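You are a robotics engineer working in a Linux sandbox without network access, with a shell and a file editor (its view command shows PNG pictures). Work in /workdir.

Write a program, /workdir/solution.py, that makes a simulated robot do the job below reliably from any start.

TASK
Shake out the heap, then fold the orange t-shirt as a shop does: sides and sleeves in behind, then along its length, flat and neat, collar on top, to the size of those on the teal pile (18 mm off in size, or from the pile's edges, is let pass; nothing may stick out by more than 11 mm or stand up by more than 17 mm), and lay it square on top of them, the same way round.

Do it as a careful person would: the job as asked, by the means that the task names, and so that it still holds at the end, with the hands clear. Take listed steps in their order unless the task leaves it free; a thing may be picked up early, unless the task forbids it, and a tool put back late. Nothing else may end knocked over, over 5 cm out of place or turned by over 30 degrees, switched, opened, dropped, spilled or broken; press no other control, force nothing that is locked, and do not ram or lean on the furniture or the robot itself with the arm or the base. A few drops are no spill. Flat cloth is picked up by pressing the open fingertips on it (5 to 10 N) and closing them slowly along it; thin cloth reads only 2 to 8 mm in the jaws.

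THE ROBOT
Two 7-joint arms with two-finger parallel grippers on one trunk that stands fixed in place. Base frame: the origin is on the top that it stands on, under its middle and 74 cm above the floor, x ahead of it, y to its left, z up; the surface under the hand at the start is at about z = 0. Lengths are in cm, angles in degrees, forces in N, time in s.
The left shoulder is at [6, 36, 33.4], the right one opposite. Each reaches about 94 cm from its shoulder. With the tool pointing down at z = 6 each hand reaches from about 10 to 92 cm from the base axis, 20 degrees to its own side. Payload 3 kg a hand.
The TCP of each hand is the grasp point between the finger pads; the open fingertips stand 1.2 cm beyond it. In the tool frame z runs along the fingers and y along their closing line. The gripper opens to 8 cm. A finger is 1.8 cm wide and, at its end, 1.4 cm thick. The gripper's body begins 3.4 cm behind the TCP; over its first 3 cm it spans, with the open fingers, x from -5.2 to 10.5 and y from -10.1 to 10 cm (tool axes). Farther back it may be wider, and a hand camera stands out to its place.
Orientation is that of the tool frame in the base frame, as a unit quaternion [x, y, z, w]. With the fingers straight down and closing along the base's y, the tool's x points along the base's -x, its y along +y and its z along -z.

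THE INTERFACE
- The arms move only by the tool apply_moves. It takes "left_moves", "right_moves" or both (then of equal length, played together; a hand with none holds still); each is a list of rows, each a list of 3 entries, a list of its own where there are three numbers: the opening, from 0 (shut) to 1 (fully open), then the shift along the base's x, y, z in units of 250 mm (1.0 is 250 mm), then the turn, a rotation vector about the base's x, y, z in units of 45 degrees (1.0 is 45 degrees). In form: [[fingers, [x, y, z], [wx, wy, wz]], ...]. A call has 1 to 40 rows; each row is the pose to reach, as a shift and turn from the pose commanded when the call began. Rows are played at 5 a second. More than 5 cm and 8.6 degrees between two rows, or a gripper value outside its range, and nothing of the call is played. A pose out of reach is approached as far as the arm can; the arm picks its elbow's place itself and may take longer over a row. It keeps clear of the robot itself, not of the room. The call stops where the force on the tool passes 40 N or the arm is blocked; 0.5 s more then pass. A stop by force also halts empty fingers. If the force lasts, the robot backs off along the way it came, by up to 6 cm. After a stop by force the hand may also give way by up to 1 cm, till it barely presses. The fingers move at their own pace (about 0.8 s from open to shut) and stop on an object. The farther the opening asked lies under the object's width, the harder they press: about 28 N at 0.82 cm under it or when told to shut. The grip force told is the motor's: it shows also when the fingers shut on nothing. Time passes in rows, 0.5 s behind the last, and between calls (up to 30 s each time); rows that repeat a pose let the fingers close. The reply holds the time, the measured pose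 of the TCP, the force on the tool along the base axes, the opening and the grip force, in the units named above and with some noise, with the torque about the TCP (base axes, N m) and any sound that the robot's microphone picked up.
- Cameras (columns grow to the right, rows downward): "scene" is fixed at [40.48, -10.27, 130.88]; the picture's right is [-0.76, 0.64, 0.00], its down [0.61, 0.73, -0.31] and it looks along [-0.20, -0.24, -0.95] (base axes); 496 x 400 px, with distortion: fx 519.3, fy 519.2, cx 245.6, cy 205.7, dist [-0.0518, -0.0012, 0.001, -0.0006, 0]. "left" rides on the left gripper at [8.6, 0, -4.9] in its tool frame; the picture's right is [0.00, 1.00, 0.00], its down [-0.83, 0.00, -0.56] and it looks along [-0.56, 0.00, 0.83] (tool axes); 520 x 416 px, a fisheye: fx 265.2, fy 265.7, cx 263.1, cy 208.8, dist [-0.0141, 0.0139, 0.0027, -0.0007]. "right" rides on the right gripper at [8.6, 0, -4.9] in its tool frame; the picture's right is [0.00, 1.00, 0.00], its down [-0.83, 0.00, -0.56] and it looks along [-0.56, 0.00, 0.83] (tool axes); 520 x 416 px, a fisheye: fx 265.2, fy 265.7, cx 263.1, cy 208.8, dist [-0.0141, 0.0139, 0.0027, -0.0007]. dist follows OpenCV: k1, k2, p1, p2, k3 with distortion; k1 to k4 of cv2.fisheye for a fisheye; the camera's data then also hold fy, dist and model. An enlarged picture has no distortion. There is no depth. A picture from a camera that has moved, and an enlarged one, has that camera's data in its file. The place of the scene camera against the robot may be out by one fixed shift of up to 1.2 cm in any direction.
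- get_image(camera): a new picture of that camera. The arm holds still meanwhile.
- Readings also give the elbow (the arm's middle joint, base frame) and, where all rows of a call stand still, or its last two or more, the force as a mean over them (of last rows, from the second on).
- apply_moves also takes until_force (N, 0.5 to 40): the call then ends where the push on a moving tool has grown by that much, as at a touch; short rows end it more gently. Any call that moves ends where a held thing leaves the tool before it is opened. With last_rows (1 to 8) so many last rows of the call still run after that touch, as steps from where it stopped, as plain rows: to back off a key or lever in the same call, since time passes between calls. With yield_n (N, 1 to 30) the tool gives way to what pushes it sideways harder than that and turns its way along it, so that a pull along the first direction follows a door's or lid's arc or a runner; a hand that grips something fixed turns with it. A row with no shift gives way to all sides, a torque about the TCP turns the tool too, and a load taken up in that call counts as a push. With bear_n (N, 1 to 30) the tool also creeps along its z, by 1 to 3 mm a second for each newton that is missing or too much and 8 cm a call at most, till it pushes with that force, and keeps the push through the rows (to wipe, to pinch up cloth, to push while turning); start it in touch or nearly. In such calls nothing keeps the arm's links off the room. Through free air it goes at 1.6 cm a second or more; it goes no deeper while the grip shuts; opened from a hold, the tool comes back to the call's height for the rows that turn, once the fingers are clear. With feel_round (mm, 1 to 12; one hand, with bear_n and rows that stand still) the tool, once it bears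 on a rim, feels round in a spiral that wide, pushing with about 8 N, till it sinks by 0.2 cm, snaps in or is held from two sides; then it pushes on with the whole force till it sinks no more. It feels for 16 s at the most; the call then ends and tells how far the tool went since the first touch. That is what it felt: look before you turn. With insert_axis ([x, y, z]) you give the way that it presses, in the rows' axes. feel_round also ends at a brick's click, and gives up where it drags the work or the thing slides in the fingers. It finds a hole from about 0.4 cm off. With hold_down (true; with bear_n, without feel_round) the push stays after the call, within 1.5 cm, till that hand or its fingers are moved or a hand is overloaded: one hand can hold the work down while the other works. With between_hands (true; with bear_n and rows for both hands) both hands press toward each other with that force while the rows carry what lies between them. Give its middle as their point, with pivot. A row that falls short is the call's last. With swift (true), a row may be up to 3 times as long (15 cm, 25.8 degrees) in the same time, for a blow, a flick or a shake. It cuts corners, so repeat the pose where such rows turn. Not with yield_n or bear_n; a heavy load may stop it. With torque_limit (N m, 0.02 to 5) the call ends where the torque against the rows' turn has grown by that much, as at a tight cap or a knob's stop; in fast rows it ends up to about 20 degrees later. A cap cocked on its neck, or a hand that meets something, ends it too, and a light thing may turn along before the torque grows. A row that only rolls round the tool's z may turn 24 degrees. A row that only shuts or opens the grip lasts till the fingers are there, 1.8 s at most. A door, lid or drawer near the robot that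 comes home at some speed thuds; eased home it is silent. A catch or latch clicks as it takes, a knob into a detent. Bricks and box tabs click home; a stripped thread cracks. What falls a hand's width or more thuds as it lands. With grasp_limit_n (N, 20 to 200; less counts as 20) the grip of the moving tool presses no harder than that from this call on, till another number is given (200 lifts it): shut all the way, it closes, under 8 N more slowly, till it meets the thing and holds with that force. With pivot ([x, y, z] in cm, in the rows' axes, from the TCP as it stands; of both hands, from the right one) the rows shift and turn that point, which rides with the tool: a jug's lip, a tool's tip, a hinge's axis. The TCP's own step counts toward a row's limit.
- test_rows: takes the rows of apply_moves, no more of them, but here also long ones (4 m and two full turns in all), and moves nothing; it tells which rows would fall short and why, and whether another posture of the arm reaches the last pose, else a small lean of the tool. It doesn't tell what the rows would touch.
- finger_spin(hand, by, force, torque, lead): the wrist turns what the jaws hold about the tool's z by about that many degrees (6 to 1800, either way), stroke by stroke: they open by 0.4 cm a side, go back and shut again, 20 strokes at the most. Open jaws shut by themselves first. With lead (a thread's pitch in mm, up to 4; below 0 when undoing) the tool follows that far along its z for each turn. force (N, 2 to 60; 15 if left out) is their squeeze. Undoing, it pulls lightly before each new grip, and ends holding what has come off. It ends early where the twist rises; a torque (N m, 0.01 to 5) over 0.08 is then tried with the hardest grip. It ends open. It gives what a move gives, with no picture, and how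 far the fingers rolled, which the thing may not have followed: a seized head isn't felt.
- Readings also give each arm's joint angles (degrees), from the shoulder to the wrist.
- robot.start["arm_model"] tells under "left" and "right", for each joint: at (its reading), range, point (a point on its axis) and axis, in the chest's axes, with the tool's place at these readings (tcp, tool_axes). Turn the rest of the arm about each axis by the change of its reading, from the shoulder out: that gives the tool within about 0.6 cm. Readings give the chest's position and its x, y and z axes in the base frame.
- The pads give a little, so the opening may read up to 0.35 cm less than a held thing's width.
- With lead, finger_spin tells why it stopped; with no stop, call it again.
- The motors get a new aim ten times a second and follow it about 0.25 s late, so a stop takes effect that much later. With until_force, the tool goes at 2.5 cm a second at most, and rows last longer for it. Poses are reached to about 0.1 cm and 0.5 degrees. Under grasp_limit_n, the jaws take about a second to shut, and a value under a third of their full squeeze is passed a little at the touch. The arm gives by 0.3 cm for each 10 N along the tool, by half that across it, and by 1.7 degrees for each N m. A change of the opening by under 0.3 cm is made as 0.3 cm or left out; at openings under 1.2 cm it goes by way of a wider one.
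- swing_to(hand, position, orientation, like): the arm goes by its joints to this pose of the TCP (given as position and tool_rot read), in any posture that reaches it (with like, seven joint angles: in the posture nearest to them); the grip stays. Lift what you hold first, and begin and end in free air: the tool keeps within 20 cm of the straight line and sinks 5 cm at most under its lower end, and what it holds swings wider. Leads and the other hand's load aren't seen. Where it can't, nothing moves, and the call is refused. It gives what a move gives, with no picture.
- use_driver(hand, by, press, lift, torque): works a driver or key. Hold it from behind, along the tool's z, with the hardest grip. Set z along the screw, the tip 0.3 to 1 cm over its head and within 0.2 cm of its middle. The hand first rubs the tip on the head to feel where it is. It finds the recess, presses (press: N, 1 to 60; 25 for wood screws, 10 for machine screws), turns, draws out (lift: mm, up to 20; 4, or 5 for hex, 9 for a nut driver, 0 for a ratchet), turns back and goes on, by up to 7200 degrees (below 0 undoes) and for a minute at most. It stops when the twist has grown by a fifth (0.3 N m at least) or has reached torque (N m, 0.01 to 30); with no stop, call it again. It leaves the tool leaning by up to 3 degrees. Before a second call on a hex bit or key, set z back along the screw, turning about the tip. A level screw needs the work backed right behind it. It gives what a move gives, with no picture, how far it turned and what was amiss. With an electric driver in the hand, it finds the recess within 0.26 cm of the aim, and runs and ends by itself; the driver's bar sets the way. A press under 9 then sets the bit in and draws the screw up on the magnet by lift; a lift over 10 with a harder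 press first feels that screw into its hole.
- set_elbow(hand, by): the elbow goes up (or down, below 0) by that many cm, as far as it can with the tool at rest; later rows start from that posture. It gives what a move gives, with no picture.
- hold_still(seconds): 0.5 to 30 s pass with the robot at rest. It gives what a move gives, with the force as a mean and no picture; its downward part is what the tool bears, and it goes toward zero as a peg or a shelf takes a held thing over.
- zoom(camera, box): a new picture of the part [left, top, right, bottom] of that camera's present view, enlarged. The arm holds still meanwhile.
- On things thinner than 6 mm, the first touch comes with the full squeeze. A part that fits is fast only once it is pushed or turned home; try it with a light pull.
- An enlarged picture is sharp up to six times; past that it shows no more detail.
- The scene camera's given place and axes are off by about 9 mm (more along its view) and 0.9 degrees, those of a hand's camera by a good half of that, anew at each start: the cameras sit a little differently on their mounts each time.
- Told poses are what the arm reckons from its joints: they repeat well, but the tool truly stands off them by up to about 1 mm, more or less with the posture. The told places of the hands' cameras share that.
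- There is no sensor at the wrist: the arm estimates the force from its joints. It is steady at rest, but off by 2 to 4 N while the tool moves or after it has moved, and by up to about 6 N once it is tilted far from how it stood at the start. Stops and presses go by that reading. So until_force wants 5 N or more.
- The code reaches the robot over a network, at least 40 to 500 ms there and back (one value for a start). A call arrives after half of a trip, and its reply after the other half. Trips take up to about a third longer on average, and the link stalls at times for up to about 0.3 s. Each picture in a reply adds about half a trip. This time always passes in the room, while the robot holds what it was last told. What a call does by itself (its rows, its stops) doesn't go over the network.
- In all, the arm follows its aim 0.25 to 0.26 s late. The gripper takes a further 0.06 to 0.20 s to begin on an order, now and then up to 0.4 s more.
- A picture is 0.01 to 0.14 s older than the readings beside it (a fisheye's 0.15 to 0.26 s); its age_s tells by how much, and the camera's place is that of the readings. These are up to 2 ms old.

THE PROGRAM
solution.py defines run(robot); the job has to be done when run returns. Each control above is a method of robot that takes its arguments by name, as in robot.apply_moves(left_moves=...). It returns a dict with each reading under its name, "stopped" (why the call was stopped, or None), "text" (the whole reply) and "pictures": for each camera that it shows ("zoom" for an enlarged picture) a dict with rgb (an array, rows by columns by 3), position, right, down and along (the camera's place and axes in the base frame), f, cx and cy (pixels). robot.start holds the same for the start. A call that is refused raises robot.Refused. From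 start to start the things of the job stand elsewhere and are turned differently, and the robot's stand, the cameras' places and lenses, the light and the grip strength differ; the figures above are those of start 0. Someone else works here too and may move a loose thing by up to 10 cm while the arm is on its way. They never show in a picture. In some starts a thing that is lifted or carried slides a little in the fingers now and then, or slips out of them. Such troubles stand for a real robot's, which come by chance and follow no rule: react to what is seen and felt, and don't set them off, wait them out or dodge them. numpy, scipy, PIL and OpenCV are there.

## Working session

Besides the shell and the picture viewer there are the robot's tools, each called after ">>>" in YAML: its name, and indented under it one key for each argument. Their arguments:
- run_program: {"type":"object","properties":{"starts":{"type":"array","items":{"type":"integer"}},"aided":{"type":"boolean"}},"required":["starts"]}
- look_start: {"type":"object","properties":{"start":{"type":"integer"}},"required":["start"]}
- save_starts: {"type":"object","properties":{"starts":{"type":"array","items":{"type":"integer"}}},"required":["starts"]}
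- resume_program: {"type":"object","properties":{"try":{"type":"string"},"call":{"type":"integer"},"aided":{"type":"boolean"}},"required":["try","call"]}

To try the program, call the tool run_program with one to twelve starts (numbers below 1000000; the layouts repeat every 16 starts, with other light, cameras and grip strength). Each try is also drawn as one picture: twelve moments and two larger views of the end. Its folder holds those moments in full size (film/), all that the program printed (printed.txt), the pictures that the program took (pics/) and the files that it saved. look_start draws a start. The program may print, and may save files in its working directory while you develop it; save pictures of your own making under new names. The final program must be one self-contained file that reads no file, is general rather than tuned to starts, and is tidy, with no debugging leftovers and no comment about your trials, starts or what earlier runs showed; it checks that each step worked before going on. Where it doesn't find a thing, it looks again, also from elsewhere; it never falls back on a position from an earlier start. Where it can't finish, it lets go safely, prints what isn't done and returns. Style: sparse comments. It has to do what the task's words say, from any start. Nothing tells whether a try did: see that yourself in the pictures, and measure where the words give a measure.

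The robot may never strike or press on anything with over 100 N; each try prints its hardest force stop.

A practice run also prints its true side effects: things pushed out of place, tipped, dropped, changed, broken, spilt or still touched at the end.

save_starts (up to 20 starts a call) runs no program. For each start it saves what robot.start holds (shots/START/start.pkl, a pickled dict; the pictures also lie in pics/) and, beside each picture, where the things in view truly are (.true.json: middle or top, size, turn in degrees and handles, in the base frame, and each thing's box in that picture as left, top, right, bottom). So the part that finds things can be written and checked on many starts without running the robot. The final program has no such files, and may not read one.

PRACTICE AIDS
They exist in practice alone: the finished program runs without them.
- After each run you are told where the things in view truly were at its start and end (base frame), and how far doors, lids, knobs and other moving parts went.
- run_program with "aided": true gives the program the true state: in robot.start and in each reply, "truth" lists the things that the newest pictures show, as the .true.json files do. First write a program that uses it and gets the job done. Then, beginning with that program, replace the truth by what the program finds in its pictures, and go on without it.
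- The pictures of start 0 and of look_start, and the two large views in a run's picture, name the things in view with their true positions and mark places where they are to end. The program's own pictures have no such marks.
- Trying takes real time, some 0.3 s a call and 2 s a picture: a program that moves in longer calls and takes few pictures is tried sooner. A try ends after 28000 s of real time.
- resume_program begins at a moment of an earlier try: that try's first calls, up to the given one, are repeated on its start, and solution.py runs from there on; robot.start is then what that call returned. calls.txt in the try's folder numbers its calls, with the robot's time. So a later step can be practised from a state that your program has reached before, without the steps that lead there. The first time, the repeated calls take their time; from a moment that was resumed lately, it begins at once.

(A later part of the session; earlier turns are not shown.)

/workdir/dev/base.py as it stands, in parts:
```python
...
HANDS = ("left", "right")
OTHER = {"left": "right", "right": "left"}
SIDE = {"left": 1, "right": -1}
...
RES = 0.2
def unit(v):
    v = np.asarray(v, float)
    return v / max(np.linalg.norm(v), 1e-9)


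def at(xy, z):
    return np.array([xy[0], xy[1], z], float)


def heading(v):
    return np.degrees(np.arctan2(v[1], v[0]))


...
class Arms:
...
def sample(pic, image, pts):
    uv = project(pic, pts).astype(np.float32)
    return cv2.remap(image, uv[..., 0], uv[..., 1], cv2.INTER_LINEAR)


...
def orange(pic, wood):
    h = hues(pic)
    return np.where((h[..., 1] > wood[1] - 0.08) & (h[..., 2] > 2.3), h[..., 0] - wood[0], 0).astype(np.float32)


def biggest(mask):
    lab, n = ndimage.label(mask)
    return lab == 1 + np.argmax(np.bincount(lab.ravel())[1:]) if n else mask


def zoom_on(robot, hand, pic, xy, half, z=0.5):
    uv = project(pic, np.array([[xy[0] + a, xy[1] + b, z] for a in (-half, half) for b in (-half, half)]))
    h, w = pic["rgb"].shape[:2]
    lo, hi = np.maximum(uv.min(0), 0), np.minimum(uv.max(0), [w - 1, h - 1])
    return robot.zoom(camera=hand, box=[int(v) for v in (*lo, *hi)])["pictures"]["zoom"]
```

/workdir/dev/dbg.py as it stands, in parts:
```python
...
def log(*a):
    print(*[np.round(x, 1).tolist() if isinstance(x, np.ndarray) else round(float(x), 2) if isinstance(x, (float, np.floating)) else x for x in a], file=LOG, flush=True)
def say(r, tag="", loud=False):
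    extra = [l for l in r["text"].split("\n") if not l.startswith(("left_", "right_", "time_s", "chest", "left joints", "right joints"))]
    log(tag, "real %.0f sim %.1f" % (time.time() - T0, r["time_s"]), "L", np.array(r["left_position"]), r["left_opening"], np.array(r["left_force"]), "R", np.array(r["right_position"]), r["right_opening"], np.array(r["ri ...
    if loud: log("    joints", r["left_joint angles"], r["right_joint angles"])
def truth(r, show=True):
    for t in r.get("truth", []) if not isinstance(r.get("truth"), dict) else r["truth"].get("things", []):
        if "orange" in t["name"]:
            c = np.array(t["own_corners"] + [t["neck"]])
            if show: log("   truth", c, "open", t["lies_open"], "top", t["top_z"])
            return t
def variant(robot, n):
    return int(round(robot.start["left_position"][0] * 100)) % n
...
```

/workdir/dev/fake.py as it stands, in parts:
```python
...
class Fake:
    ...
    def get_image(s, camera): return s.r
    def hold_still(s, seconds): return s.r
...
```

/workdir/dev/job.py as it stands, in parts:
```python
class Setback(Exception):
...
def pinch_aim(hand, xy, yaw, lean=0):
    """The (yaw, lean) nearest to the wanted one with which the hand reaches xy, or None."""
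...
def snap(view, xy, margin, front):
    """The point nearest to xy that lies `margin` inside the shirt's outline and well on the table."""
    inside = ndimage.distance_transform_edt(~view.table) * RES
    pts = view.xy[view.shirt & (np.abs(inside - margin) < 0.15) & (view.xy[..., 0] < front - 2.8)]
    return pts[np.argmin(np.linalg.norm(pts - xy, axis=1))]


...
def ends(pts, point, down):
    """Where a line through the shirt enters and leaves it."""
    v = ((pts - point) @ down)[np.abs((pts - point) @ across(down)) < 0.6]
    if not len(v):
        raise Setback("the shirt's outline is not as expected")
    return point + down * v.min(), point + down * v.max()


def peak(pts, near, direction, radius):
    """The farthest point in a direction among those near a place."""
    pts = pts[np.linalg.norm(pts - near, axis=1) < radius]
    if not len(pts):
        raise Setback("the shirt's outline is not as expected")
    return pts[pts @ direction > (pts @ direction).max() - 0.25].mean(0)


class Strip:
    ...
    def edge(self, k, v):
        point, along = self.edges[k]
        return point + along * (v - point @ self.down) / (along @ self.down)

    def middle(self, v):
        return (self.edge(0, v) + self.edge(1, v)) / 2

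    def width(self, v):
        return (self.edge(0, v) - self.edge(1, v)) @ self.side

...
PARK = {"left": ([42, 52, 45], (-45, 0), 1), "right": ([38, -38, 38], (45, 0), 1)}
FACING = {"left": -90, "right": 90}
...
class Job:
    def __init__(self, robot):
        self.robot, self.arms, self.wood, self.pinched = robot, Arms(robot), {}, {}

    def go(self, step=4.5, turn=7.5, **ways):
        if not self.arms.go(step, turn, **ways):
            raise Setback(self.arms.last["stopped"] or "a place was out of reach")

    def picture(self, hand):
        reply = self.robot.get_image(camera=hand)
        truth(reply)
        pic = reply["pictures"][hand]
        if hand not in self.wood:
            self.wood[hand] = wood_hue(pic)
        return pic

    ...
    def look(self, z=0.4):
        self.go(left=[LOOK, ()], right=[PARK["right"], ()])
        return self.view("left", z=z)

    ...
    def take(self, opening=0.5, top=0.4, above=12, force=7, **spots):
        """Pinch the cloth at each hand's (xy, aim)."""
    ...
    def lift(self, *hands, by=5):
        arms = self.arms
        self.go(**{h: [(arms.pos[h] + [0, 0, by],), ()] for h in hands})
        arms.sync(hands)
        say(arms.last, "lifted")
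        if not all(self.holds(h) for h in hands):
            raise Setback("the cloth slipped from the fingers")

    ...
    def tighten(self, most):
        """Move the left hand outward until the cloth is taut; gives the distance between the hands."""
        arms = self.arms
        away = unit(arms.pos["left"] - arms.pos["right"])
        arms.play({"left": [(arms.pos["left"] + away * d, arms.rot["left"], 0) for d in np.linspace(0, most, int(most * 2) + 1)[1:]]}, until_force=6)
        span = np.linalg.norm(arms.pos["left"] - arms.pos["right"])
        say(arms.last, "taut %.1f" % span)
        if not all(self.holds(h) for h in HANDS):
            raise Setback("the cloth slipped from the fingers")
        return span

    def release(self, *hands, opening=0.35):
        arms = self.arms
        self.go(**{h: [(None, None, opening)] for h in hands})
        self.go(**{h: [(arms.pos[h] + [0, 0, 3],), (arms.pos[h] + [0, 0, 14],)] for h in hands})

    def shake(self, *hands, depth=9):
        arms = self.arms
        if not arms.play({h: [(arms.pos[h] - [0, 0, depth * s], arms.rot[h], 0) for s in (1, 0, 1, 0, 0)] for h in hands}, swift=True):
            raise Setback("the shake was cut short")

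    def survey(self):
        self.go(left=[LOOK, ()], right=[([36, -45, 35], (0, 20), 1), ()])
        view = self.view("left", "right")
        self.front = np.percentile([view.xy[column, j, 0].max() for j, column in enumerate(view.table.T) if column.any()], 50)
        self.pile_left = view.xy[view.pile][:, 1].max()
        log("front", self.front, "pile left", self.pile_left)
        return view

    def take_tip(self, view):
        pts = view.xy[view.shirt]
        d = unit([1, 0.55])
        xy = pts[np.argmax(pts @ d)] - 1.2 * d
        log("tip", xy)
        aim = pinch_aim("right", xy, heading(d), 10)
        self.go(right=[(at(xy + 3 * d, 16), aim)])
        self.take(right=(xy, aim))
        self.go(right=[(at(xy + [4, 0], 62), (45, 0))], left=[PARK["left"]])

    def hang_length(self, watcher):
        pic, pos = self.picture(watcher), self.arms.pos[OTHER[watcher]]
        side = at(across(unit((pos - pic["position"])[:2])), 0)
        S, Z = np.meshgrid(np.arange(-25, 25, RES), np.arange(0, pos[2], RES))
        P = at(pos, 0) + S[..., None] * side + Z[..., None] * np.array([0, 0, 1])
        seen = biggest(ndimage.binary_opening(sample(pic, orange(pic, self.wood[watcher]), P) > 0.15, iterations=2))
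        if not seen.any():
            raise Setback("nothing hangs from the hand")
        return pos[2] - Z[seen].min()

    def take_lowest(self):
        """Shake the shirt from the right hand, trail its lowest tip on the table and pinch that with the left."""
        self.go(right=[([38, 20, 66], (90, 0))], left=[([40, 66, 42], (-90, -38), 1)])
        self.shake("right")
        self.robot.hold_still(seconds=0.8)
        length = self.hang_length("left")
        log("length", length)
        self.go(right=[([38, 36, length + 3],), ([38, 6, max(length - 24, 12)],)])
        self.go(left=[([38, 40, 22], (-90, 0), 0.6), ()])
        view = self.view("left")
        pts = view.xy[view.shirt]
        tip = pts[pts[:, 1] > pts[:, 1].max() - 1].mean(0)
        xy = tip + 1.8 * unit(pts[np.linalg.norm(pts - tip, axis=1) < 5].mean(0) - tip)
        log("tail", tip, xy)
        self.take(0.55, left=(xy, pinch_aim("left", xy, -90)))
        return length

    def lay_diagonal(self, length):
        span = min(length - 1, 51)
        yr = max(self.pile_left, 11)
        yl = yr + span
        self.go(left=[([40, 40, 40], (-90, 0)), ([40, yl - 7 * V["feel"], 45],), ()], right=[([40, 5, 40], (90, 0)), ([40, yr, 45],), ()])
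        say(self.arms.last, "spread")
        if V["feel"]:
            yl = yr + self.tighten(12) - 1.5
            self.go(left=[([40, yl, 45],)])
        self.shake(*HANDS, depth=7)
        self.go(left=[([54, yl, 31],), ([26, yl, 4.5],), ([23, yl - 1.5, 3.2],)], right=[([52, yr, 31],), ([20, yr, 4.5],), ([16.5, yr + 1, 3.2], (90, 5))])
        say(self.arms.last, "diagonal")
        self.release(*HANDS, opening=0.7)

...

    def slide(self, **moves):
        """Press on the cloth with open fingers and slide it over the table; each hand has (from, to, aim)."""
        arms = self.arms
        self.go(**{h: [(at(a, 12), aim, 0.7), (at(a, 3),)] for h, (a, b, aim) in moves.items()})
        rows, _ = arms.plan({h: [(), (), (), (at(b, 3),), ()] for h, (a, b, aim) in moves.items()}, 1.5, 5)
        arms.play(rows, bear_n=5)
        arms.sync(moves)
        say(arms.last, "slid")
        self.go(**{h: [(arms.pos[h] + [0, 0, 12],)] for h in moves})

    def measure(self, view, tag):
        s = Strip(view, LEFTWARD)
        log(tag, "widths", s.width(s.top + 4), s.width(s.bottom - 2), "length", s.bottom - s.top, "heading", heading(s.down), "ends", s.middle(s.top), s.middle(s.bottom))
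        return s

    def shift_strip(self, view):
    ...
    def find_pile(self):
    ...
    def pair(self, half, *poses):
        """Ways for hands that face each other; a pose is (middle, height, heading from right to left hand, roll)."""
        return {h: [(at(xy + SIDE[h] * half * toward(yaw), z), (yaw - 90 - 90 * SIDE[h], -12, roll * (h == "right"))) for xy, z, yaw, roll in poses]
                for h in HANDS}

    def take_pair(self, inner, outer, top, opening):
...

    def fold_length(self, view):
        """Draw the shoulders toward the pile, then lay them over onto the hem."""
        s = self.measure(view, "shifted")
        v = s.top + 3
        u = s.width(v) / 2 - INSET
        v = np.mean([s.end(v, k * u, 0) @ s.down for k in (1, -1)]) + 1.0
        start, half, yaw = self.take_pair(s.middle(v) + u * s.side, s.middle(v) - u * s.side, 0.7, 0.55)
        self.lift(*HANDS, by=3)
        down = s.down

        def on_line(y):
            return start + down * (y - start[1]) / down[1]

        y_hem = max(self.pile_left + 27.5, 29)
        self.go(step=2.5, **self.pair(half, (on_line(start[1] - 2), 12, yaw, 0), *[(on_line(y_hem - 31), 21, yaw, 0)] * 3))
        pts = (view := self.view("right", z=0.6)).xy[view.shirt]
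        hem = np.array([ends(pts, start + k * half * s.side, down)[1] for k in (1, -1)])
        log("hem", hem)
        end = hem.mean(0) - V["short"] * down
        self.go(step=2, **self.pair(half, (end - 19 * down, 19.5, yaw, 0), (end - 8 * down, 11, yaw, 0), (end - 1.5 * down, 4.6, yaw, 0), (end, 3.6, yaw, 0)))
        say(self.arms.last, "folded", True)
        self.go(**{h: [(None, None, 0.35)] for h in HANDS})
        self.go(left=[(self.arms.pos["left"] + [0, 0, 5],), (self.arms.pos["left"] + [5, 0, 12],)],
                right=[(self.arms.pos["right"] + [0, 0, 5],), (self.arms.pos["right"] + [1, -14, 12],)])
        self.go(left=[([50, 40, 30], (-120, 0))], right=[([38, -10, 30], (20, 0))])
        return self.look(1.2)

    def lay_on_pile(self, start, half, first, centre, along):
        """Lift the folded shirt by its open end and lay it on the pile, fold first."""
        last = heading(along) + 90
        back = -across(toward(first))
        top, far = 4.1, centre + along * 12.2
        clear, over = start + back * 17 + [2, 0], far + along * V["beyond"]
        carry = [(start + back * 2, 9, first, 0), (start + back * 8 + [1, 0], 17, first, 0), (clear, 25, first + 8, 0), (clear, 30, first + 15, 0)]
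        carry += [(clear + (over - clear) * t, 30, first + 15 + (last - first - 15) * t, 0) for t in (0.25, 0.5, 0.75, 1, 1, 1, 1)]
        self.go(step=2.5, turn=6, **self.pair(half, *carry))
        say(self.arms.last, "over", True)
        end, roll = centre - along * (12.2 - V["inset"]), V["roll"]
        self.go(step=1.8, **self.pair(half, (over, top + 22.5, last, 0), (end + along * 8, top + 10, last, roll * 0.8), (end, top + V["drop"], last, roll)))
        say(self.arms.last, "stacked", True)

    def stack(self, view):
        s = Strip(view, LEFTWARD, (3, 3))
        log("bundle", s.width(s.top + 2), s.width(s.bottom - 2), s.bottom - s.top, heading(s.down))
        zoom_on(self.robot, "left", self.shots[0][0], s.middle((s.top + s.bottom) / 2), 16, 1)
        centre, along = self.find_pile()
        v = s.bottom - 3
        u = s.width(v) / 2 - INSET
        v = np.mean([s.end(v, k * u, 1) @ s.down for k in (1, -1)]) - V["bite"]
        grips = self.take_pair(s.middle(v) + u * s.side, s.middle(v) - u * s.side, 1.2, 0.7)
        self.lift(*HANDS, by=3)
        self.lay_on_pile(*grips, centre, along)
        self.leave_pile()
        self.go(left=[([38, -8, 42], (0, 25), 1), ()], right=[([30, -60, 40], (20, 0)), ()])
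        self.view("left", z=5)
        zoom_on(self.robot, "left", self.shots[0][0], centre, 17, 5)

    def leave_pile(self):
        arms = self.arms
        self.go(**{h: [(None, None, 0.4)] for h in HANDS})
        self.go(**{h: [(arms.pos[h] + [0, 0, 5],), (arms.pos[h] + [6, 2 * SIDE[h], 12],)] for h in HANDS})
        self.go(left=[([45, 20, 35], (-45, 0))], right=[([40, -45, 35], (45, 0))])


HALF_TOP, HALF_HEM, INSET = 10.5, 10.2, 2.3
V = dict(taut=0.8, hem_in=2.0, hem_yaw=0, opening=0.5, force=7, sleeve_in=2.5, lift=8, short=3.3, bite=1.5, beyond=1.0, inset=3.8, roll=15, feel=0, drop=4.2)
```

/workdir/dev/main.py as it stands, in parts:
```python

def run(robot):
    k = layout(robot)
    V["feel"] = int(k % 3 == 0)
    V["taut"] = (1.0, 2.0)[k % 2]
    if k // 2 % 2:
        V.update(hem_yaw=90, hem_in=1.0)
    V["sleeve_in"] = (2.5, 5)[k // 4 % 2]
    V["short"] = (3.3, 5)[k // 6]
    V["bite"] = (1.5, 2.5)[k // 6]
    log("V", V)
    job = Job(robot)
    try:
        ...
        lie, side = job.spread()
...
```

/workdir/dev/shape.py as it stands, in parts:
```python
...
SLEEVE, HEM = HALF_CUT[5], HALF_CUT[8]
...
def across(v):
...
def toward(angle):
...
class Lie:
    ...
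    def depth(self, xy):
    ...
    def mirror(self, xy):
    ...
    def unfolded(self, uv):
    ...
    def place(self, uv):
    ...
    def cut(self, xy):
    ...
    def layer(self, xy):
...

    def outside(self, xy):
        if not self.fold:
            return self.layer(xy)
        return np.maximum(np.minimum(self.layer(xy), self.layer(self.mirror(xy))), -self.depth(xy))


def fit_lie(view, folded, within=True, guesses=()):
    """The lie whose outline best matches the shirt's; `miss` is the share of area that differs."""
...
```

View /workdir/pics/a.png

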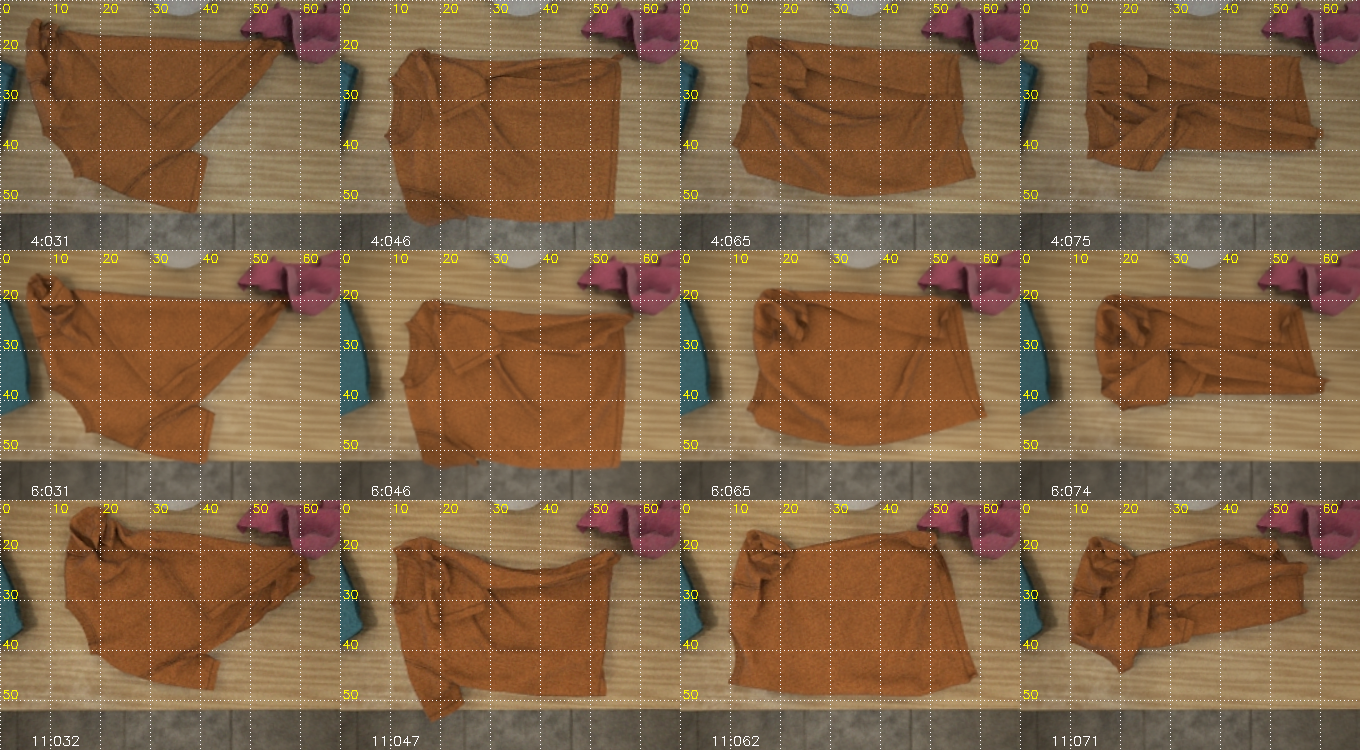

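```bash
cd /workdir; cp dev/job.py dev/job_016.py; python - <<'E'
import re
s=open('dev/job.py').read()
a=s.index("    def take_tip(self, view):")
b=s.index("    def slide(self, **moves):")
new='''    def hang_length(self, watcher):
        pic, pos = self.picture(watcher), self.arms.pos[OTHER[watcher]]
        side = at(across(unit((pos - pic["position"])[:2])), 0)
        S, Z = np.meshgrid(np.arange(-25, 25, RES), np.arange(0, pos[2], RES))
        P = at(pos, 0) + S[..., None] * side + Z[..., None] * np.array([0, 0, 1])
        seen = biggest(ndimage.binary_opening(sample(pic, orange(pic, self.wood[watcher]), P) > 0.15, iterations=2))
        if not seen.any():
            raise Setback("nothing hangs from the hand")
        return pos[2] - Z[seen].min()

    def rim_grip(self, view, angle):
        pts, d = view.xy[view.shirt], toward(angle)
        pts = pts[pts[:, 0] < self.front - 2]
        xy = pts[np.argmax(pts @ d)] - 1.6 * d
        return "right", xy, pinch_aim("right", xy, angle, 10)

    def corner_grip(self, view, lie):
        """A bare shoulder for the right hand or a bare hem corner for the left: the shirt hangs well from these."""
        for hand, uv in (("right", [12, 5]), ("left", [15.4, 46.2])):
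            for point in (np.array(uv) * [s, 1] for s in (1, -1)):
                xy = snap(view, lie.place(point), 1.6, self.front)
                aim = pinch_aim(hand, xy, FACING[hand])
                if aim and lie.bare(point) and np.linalg.norm(xy - lie.place(point)) < 3:
                    return hand, xy, aim

    def spread(self, hand, xy, aim):
        """Shake the shirt from one hand, pinch its lowest tip with the other and lay it down between the two."""
        other, s = OTHER[hand], SIDE[hand]
        log("spread from", hand, xy, aim)
        self.go(**{other: [PARK[other]], hand: [(at(xy, 22), aim)]})
        self.take(**{hand: (xy, aim)})
        self.go(**{hand: [(at([max(xy[0], 38), xy[1]], 62), (FACING[hand] / 2, 0))]})
        self.go(**{hand: [([38, 25 + 5 * s, 66], (FACING[hand], 0))], other: [([40, 25 - 41 * s, 42], (FACING[other], -38), 1)]})
        self.shake(hand)
        self.robot.hold_still(seconds=0.8)
        length = self.hang_length(other)
        log("length", length)
        self.go(**{hand: [([38, 25 - 11 * s, length + 3],), ([38, 25 + 19 * s, max(length - 24, 12)],)]})
        self.go(**{other: [([38, 25 - 15 * s, 22], (FACING[other], 0), 0.6), ()]})
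        view = self.view(other)
        pts = view.xy[view.shirt]
        tip = pts[s * pts[:, 1] < (s * pts[:, 1]).min() + 1].mean(0)
        xy = tip + 1.8 * unit(pts[np.linalg.norm(pts - tip, axis=1) < 5].mean(0) - tip)
        log("tail", tip, xy)
        self.take(0.55, **{other: (xy, pinch_aim(other, xy, FACING[other]))})
        self.go(**{h: [([40, 25 + 17 * SIDE[h], 40], (FACING[h], 0))] for h in HANDS})
        self.lay_inward({h: (FACING[h], 0) for h in HANDS}, min(length - 3, 51), max(self.pile_left + 1, 11), 16.5, 22, 7, 5)
        self.release(*HANDS, opening=0.6)

    def lay_inward(self, aims, span, y, x_right, x_left, shake, doubt=0):
        """Hang the shirt between both hands, shake it and draw it in over the table's edge."""
        def ways(*places):
            return {h: [([x + skew * SIDE[h] / 2, y + np.sqrt(span**2 - skew**2) * (h == "left"), z], aims[h]) for x, z, skew in places] for h in HANDS}

        log("span", span)
        feel = doubt * V["feel"]
        span -= feel
        self.go(**ways((44, 38, 0), (49, 45, 0), (49, 45, 0)))
        say(self.arms.last, "spread")
        if feel:
            span = self.tighten(2 * feel) - 1.2
            self.go(**ways((49, 45, 0)))
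        self.shake(*HANDS, depth=shake)
        x, skew, out = (x_right + x_left) / 2, x_left - x_right, self.front + 7
        self.go(step=3.5, **ways((out, 45, 0), (out, V["drag"], 0), (out, V["drag"], 0), (x + 5, 6, skew), (x, 2.8, skew)))
        say(self.arms.last, "laid", True)

    def free_side(self, view, lie):
        """A shoulder and the hem corner of the same side that both lie bare and in reach."""
        for s in (1, -1):
            points = np.array([[s * 14, 5.8], [s * 15, 45.6]])
            top, hem = lie.place(points)
            depths = lie.depth(lie.unfolded(points))
            log("side", s, top, hem, lie.bare(points[0]), depths)
            if lie.bare(points[0]) and depths[0] > 8 and depths[1] > -5 and hem[1] > top[1] + 12:
                return snap(view, top, 1.9, self.front), snap(view, hem + 2 * unit(hem - top), 1.5, self.front)

    def collar_y(self):
        return max(self.pile_left + 5, 15)

    def lay_open(self, lie, top, hem):
        """Hold the shirt by one side and lay it out flat, collar to the right."""
        aims = {"right": pinch_aim("right", top, heading(lie.down) - 90), "left": pinch_aim("left", hem, -100)}
        log("open grips", top, hem, lie.cut(top), aims)
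        self.take(right=(top, aims["right"]), left=(hem, aims["left"]))
        self.lift(*HANDS)
        turn = (90 - heading(lie.down) + 180) % 360 - 180
        aims = {"right": (aims["right"][0] + turn, 0), "left": (np.clip(aims["left"][0] + 30, -90, 100), 0)}
        self.lay_inward(aims, self.span() + V["taut"], self.collar_y() + lie.cut(top)[1], 19.5, 17.5, 11, 2.5)
        self.release(*HANDS)

    def far_half(self, view):
        """The lie of the shirt, judged by the part that was drawn in last."""
        within = (view.xy[..., 0] > 26) & (view.xy[..., 0] < self.front - 0.3)
        lie = fit_lie(view, False, within, [[x, view.xy[view.shirt][:, 1].mean(), a, 1, 0] for x in (25, 29, 33, 37) for a in (80, 90)])
        log("far half", lie.q, "miss", lie.miss)
        return lie

    def face_up(self, lie):
        zoom_on(self.robot, "left", self.shots[0][0], lie.place([0, 3]), 10)
        c = np.array(self.truth["own_corners"])
        return c[3, 0] > c[2, 0]

    def far_corner(self, view, lie):
        return peak(view.xy[view.shirt], lie.place(HEM * [-1, 1]), lie.down - lie.side, 7)

    def far_side(self, view, lie):
        return snap(view, lie.place([-14, 5.8]), 1.9, self.front), snap(view, self.far_corner(view, lie), 1.3, self.front)

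    def flip(self, view, lie):
        """Lift the shirt by the far fold line and lay it face down with that side folded in."""
        pts = view.xy[view.shirt]
        corner = self.far_corner(view, lie)
        a, b = lie.place([-HALF_TOP, 2.5]), corner + (HEM[0] - HALF_HEM) * lie.side
        log("corner", corner, lie.cut(corner))
        down = unit(b - a)
        top, hem = ends(pts, a, down)
        top = top + 2.0 * down
        if V["hem"] == "corner":
            hem, yaw = snap(view, corner, 1.3, self.front), heading(-down)
        else:
            hem, yaw = hem - V["hem_in"] * down, heading(-down) + V["hem"]
        aims = {"right": pinch_aim("right", top, heading(down)), "left": pinch_aim("left", hem, yaw)}
        log("flip grips", top, hem, aims)
        self.take(right=(top, aims["right"]), left=(hem, aims["left"]))
        self.lift(*HANDS)
        aims = {h: (aims[h][0] + 83 - heading(down), 0) for h in HANDS}
        flap = (b - hem) @ lie.side if V["hem"] == "corner" else 0
        self.lay_inward(aims, self.span() + V["taut"], self.collar_y() + 4.5, 15.5, 20.5 - max(flap - 1.5, 0), 5, 2.5)
        if flap:
            p = self.arms.pos["left"]
            self.go(step=2, left=[(p + [flap - 1, 0, flap - 1],), (p + [2 * flap - 3, -0.5, 0.3],)])
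        for h in HANDS:
            self.picture(h)
        self.release(*HANDS)

    def half_folded(self, view):
        y = view.xy[view.shirt][:, 1].mean()
        lie = fit_lie(view, True, view.xy[..., 0] < self.front - 0.3, [[x, y, a, 1, 0, -7, 18 - x] for x in (26, 29, 32) for a in (76, 83, 90)])
        log("half folded", lie.q, "miss", lie.miss, "fold at", lie.depth(lie.unfolded([[0, 2], [0, 47]])))
        return lie

    def open_out(self, view):
        """Work the shirt until it lies flat and face down, collar to the right, with the near side folded in."""
        grip, side = self.rim_grip(view, V["rim"]), None
        for attempt in range(9):
            if self.arms.last["time_s"] > V["limit"]:
                break
            if grip:
                self.spread(*grip)
                view = self.look()
                lie = fit_lie(view, True)
                log("lie", lie.q, "miss", lie.miss)
                side = self.free_side(view, lie) if lie.miss < 0.15 else None
            if side:
                self.lay_open(lie, *side)
                view = self.look()
                lie = self.far_half(view)
                if lie.miss < 0.1 and self.face_up(lie):
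                    self.flip(view, lie)
                    view = self.look(0.6)
                    lie = self.half_folded(view)
                    if lie.miss < 0.1:
                        return view, lie
                    lie = self.far_half(view)
                side = self.far_side(view, lie) if lie.miss < 0.2 else None
            grip = None if side else lie.miss < 0.12 and self.corner_grip(view, lie) or self.rim_grip(view, -45 - 25 * (attempt % 3))
        raise Setback("the shirt would not lie flat")

    def fold_outer(self, view, lie):
        out = lie.fold[0]
        down = across(out)
        pts = view.xy[view.shirt]
        line = lie.place([[-u, 4.5 + 0.62 * (u - 16)] for u in np.arange(25, 18, -0.5)])
        sleeve = line[np.argmax(line[:, 0] < self.front - 3.6)]
        sleeve = ends(pts, sleeve, down)[0] + V["sleeve_in"] * down
        hem = snap(view, self.far_corner(view, lie), 1.3, self.front)
        log("sleeve", sleeve, lie.cut(sleeve), lie.depth(sleeve), "hem", hem, lie.cut(hem), lie.depth(hem))
        self.take(0.45, right=(sleeve, pinch_aim("right", sleeve, heading(down) - V["sleeve_yaw"])), left=(hem, pinch_aim("left", hem, heading(-down))))

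        def way(xy, width):
            flap = lie.depth(xy) - width
            height = max(V["arc"] * flap, 5 * V["arc"])
            return [(at(xy - 0.5 * flap * out, 1.6 + 0.65 * height),), (at(xy - 1.1 * flap * out, 1.6 + height),),
                    (at(xy - 1.65 * flap * out, 2 + 0.5 * height),), (at(xy - (2 * flap - 1.5) * out, 3.2),)]

        self.go(step=2.5, right=way(sleeve, 2 * HALF_TOP), left=way(hem, 2 * HALF_HEM))
        say(self.arms.last, "outer")
        self.release(*HANDS)
        return self.look(0.9)

'''
s=s[:a]+new+s[b:]
s=s.replace("        truth(reply)\n","        self.truth = truth(reply) or self.truth\n").replace("self.robot, self.arms, self.wood, self.pinched = robot, Arms(robot), {}, {}","self.robot, self.arms, self.wood, self.pinched = robot, Arms(robot), {}, {}\n        self.truth = None")
s=s.replace("until_force=6)","until_force=5.5)")
s=s.replace('''    def fold_length(self, view):
        """Draw the shoulders toward the pile, then lay them over onto the hem."""
        s = self.measure(view, "shifted")
''','''    def hang_on_pile(self, view):
        s = self.measure(view, "shifted")
        centre, along = self.find_pile()
        v = s.top + 3
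        u = s.width(v) / 2 - INSET
        v = np.mean([s.end(v, k * u, 0) @ s.down for k in (1, -1)]) + 1.0
        start, half, first = self.take_pair(s.middle(v) + u * s.side, s.middle(v) - u * s.side, 0.7, 0.55)
        self.lift(*HANDS, by=3)
        length, last, top = s.bottom - v, heading(along) + 90, 4.1
        near, far = centre - along * 12.2, centre + along * 12.2
        clear, over, high = start + 5 * s.down, near + 2.5 * along, length + top + 4
        carry = [(start + 2 * s.down, 14, first, 0), (clear, 30, first, 0), (clear, high, first + 10, 0)]
        carry += [(clear + (over - clear) * t, high, first + 10 + (last - first - 10) * t, 0) for t in (0.25, 0.5, 0.75, 1, 1, 1, 1)]
        self.go(step=2.5, turn=6, **self.pair(half, *carry))
        say(self.arms.last, "over", True)
        self.robot.get_image(camera="scene")
        self.go(step=1.8, **self.pair(half, (over, top + length + 0.5, last, 0), (far - along * 0.5, top + length - 22.5, last, 0)))
        self.robot.get_image(camera="scene")
        for h in HANDS:
            self.picture(h)
        end, roll = centre - along * (12.2 - V["inset"]), V["roll"]
        self.go(step=1.8, **self.pair(half, (end + along * 8, top + 10.5, last, roll * 0.8), (end, top + V["drop"], last, roll)))
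        say(self.arms.last, "stacked", True)
        self.leave_pile()
        self.final_look(centre)

    def fold_length(self, view):
        """Draw the shoulders toward the pile, then lay them over onto the hem."""
        s = self.measure(view, "shifted")
''')
s=s.replace('''        self.leave_pile()
        self.go(left=[([38, -8, 42], (0, 25), 1), ()], right=[([30, -60, 40], (20, 0)), ()])
        self.view("left", z=5)
''','''        self.leave_pile()
        self.final_look(centre)

    def final_look(self, centre):
        self.go(left=[([38, -8, 42], (0, 25), 1), ()], right=[([30, -60, 40], (20, 0)), ()])
        self.view("left", z=5)
''')
s=s.replace('''        say(self.arms.last, "over", True)
        end, roll = centre - along * (12.2 - V["inset"]), V["roll"]
        self.go(step=1.8, **self.pair(half, (over''','''        say(self.arms.last, "over", True)
        self.robot.get_image(camera="scene")
        end, roll = centre - along * (12.2 - V["inset"]), V["roll"]
        self.go(step=1.8, **self.pair(half, (over''')
s=s[:s.index("V = dict(")]+'''V = dict(taut=1.2, hem=90, hem_in=1.0, sleeve_in=2.5, sleeve_yaw=0, arc=1.0, short=3.3, bite=1.5, beyond=1.0, inset=3.8, roll=15, feel=0, drop=4.2, drag=14, rim=29, limit=125, hang=0)
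'''
open('dev/job.py','w').write(s)
t=open('dev/shape.py').read()
t=t.replace('''    def outside(self, xy):''','''    def bare(self, uv):
        """Whether no other part of the shirt lies over or under this point of the cut."""
        return not self.fold or self.layer(self.mirror(self.unfolded(uv)))[0] > 0

    def outside(self, xy):''')
open('dev/shape.py','w').write(t)
d=open('dev/dbg.py').read()
d=d[:d.index("def variant(")]+'''PILE_AT = [(32.2,-9.6),(32.4,-6.4),(28.8,-6.2),(33.7,-15.7),(31.5,-8.3),(32,-5.3),(32.5,-4.5),(33.7,-8.3),(29.1,-6.9),(27.8,-6.1),(29.6,-9.3),(30.3,-5.4),(31,-14.9),(32.9,-14.5),(35.1,-14.7),(32.2,-14.9)]
def layout(robot):
    T = robot.start.get("truth", [])
    T = T.get("things", []) if isinstance(T, dict) else T
    c = max([t["centre"] for t in T if "teal" in t["name"]] or [[0, 0, 0]], key=lambda c: c[2])
    return int(np.argmin(np.linalg.norm(np.array(PILE_AT) - c[:2], axis=1)))
'''
open('dev/dbg.py','w').write(d)
open('dev/main.py','w').write('''
def variants(k):
    V["rim"] = (29, -55, -78, 29, -55, 75)[k % 6]
    V["hem"], V["hem_in"] = ((90, 1.0), ("corner", 0), (0, 1.8), ("corner", 0))[k % 4]
    V["feel"] = int(k // 3 % 2)
    V["drag"] = (14, 24)[k // 4 % 2]
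    V["arc"] = (1.0, 1.35)[k // 2 % 2]
    V["sleeve_yaw"] = (0, 58)[k // 6 % 2]
    V["hang"] = int(k % 5 in (1, 3))
    V["bite"] = (1.5, 2.5)[k % 2]


def run(robot):
    k = layout(robot)
    variants(k)
    log("layout", k, "V", V)
    job = Job(robot)
    try:
        view = job.fold_outer(*job.open_out(job.survey()))
        view = job.shift_strip(view)
        if V["hang"]:
            job.hang_on_pile(view)
        else:
            job.stack(job.fold_length(view))
    except Setback as e:
        print("setback", e)
        log("SETBACK", e)
        for h in HANDS:
            job.picture(h)
''')
E
cat dev/smoke.py dev/fake.py; dev/build.sh; python - <<'E'
import json,glob
for s in range(16):
    f=glob.glob(f'/workdir/shots/{s}/pics/*.true.json')
    print(s,[[t['centre'][:3] for t in json.load(open(p))['things'] if 'teal' in t['name']][:1] for p in f])
E
```

```text
import sys,os; sys.path.insert(0,'/workdir/dev'); os.chdir('/tmp/w')
import fake, numpy as np, types
ns={}; exec(open('/workdir/solution.py').read(),ns); S=types.SimpleNamespace(**ns)
P=S.plane(S.BOX,S.RES); xy=P[...,:2]
def mk(mask):
    v=types.SimpleNamespace(xy=xy); top=(xy[...,0]<52.3)&(xy[...,1]<71)&(xy[...,1]>-88)
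    v.pile=(abs(xy[...,0]-32)<12)&(abs(xy[...,1]+9)<11); v.shirt=mask&top; v.table=top&~mask&~v.pile; return v
def lie(q): return S.Lie(q).outside(xy.reshape(-1,2)).reshape(xy.shape[:2])<0
def rect(x0,x1,y0,y1): return (xy[...,0]>x0)&(xy[...,0]<x1)&(xy[...,1]>y0)&(xy[...,1]<y1)
L=S.Lie([27,33,132,1,0]); a,b=L.unfolded([[27.3,11.5],[-16.6,47.4]]); n=S.across(S.unit(b-a)); n*=np.sign(n@(L.origin-a))
views=[mk(rect(16,36,-55,-38)),mk(rect(33,43,18,45)),mk(lie([27,33,132,1,0,S.heading(n),(a-L.q[:2])@n])),mk(lie([33,38,85,1,0])),mk(lie([30.5,38,83,1,0,-7,-10.3])),mk(rect(19,40,14,61)),mk(rect(28,48,9,56)),mk(rect(28,48,-9,30)),mk(rect(28,48,7,31))]+[mk(rect(28,48,7,31))]*3
def view(self,*h,z=0):
    self.shots=[(self.robot.start['pictures']['left'],0)]; return views.pop(0)
S.Job.view=view; S.Job.hang_length=lambda s,w:53
r=fake.Fake(0); ns['run'](r); print(r.r['time_s']); print(open('log.txt').read()[-2500:])
"""Dry run of solution.py against a stub that only checks row limits and reach."""
import sys, pickle, runpy, numpy as np, os
from scipy.spatial.transform import Rotation as Rot
class Fake:
    class Refused(Exception): pass
    def __init__(s, n=0):
        s.start = pickle.load(open(f'/workdir/shots/{n}/start.pkl','rb')); s.r = dict(s.start); s.t=0
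    def apply_moves(s, **kw):
        r = dict(s.r); k = 3 if kw.get('swift') else 1
        for h in ('left','right'):
            rows = kw.get(h+'_moves')
            if not rows: continue
            assert len(rows) <= 40
            p=np.zeros(3); q=Rot.identity()
            for g,d,w in rows:
                d=np.array(d)*25; w=Rot.from_rotvec(np.array(w)*45,degrees=True)
                assert 0<=g<=1 and np.linalg.norm(d-p)<=5*k and np.degrees((w*q.inv()).magnitude())<=8.6*k, (h,np.linalg.norm(d-p),np.degrees((w*q.inv()).magnitude()))
                p,q=d,w
            r[h+'_position']=(np.array(r[h+'_position'])+p).tolist(); r[h+'_tool_rot']=(q*Rot.from_quat(r[h+'_tool_rot'])).as_quat().tolist(); r[h+'_opening']=max(g*8,0.4)
            n=len(rows)
        r['time_s']+=n*0.2+0.8; s.r=r
        return r
    def get_image(s, camera): return s.r
    def hold_still(s, seconds): return s.r
    def zoom(s, camera, box): return {'pictures':{'zoom':s.r['pictures']['left']}}
    def swing_to(s, hand, position, orientation, like):
        s.r=dict(s.r); s.r[hand+'_position']=position; s.r[hand+'_tool_rot']=orientation; return s.r
0 [[[32.2, -9.6, 3.1]], [[32.2, -9.6, 3.1]], [[32.2, -9.6, 3.1]]]
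1 [[[32.4, -6.4, 3.1]], [[32.4, -6.4, 3.1]], [[32.4, -6.4, 3.1]]]
2 [[[28.8, -6.2, 3.1]], [[28.8, -6.2, 3.1]], [[28.8, -6.2, 3.1]]]
3 [[[33.7, -15.7, 3.1]], [[33.7, -15.7, 3.1]], [[33.7, -15.7, 3.1]]]
4 [[[31.5, -8.3, 3.1]], [[31.5, -8.3, 3.1]], [[31.5, -8.3, 3.1]]]
5 [[[32.0, -5.3, 3.1]], [[32.0, -5.3, 3.1]], [[32.0, -5.3, 3.1]]]
6 [[[32.5, -4.5, 3.1]], [[32.5, -4.5, 3.1]], [[32.5, -4.5, 3.1]]]
7 [[[33.7, -8.3, 3.1]], [[33.7, -8.3, 3.1]], [[33.7, -8.3, 3.1]]]
8 [[[29.1, -6.9, 3.1]], [[29.1, -6.9, 3.1]], [[29.1, -6.9, 3.1]]]
9 [[[27.8, -6.1, 3.1]], [[27.8, -6.1, 3.1]], [[27.8, -6.1, 3.1]]]
10 [[[29.6, -9.3, 3.1]], [[29.6, -9.3, 3.1]], [[29.6, -9.3, 3.1]]]
11 [[[30.3, -5.4, 3.1]], [[30.3, -5.4, 3.1]], [[30.3, -5.4, 3.1]]]
12 [[[31.0, -14.9, 3.1]], [[31.0, -14.9, 3.1]], [[31.0, -14.9, 3.1]]]
13 [[[32.9, -14.5, 3.1]], [[32.9, -14.5, 3.1]], [[32.9, -14.5, 3.1]]]
14 [[[35.1, -14.7, 3.1]], [[35.1, -14.7, 3.1]], [[35.1, -14.7, 3.1]]]
15 [[[32.2, -14.9, 3.1]], [[32.2, -14.9, 3.1]], [[32.2, -14.9, 3.1]]]
```

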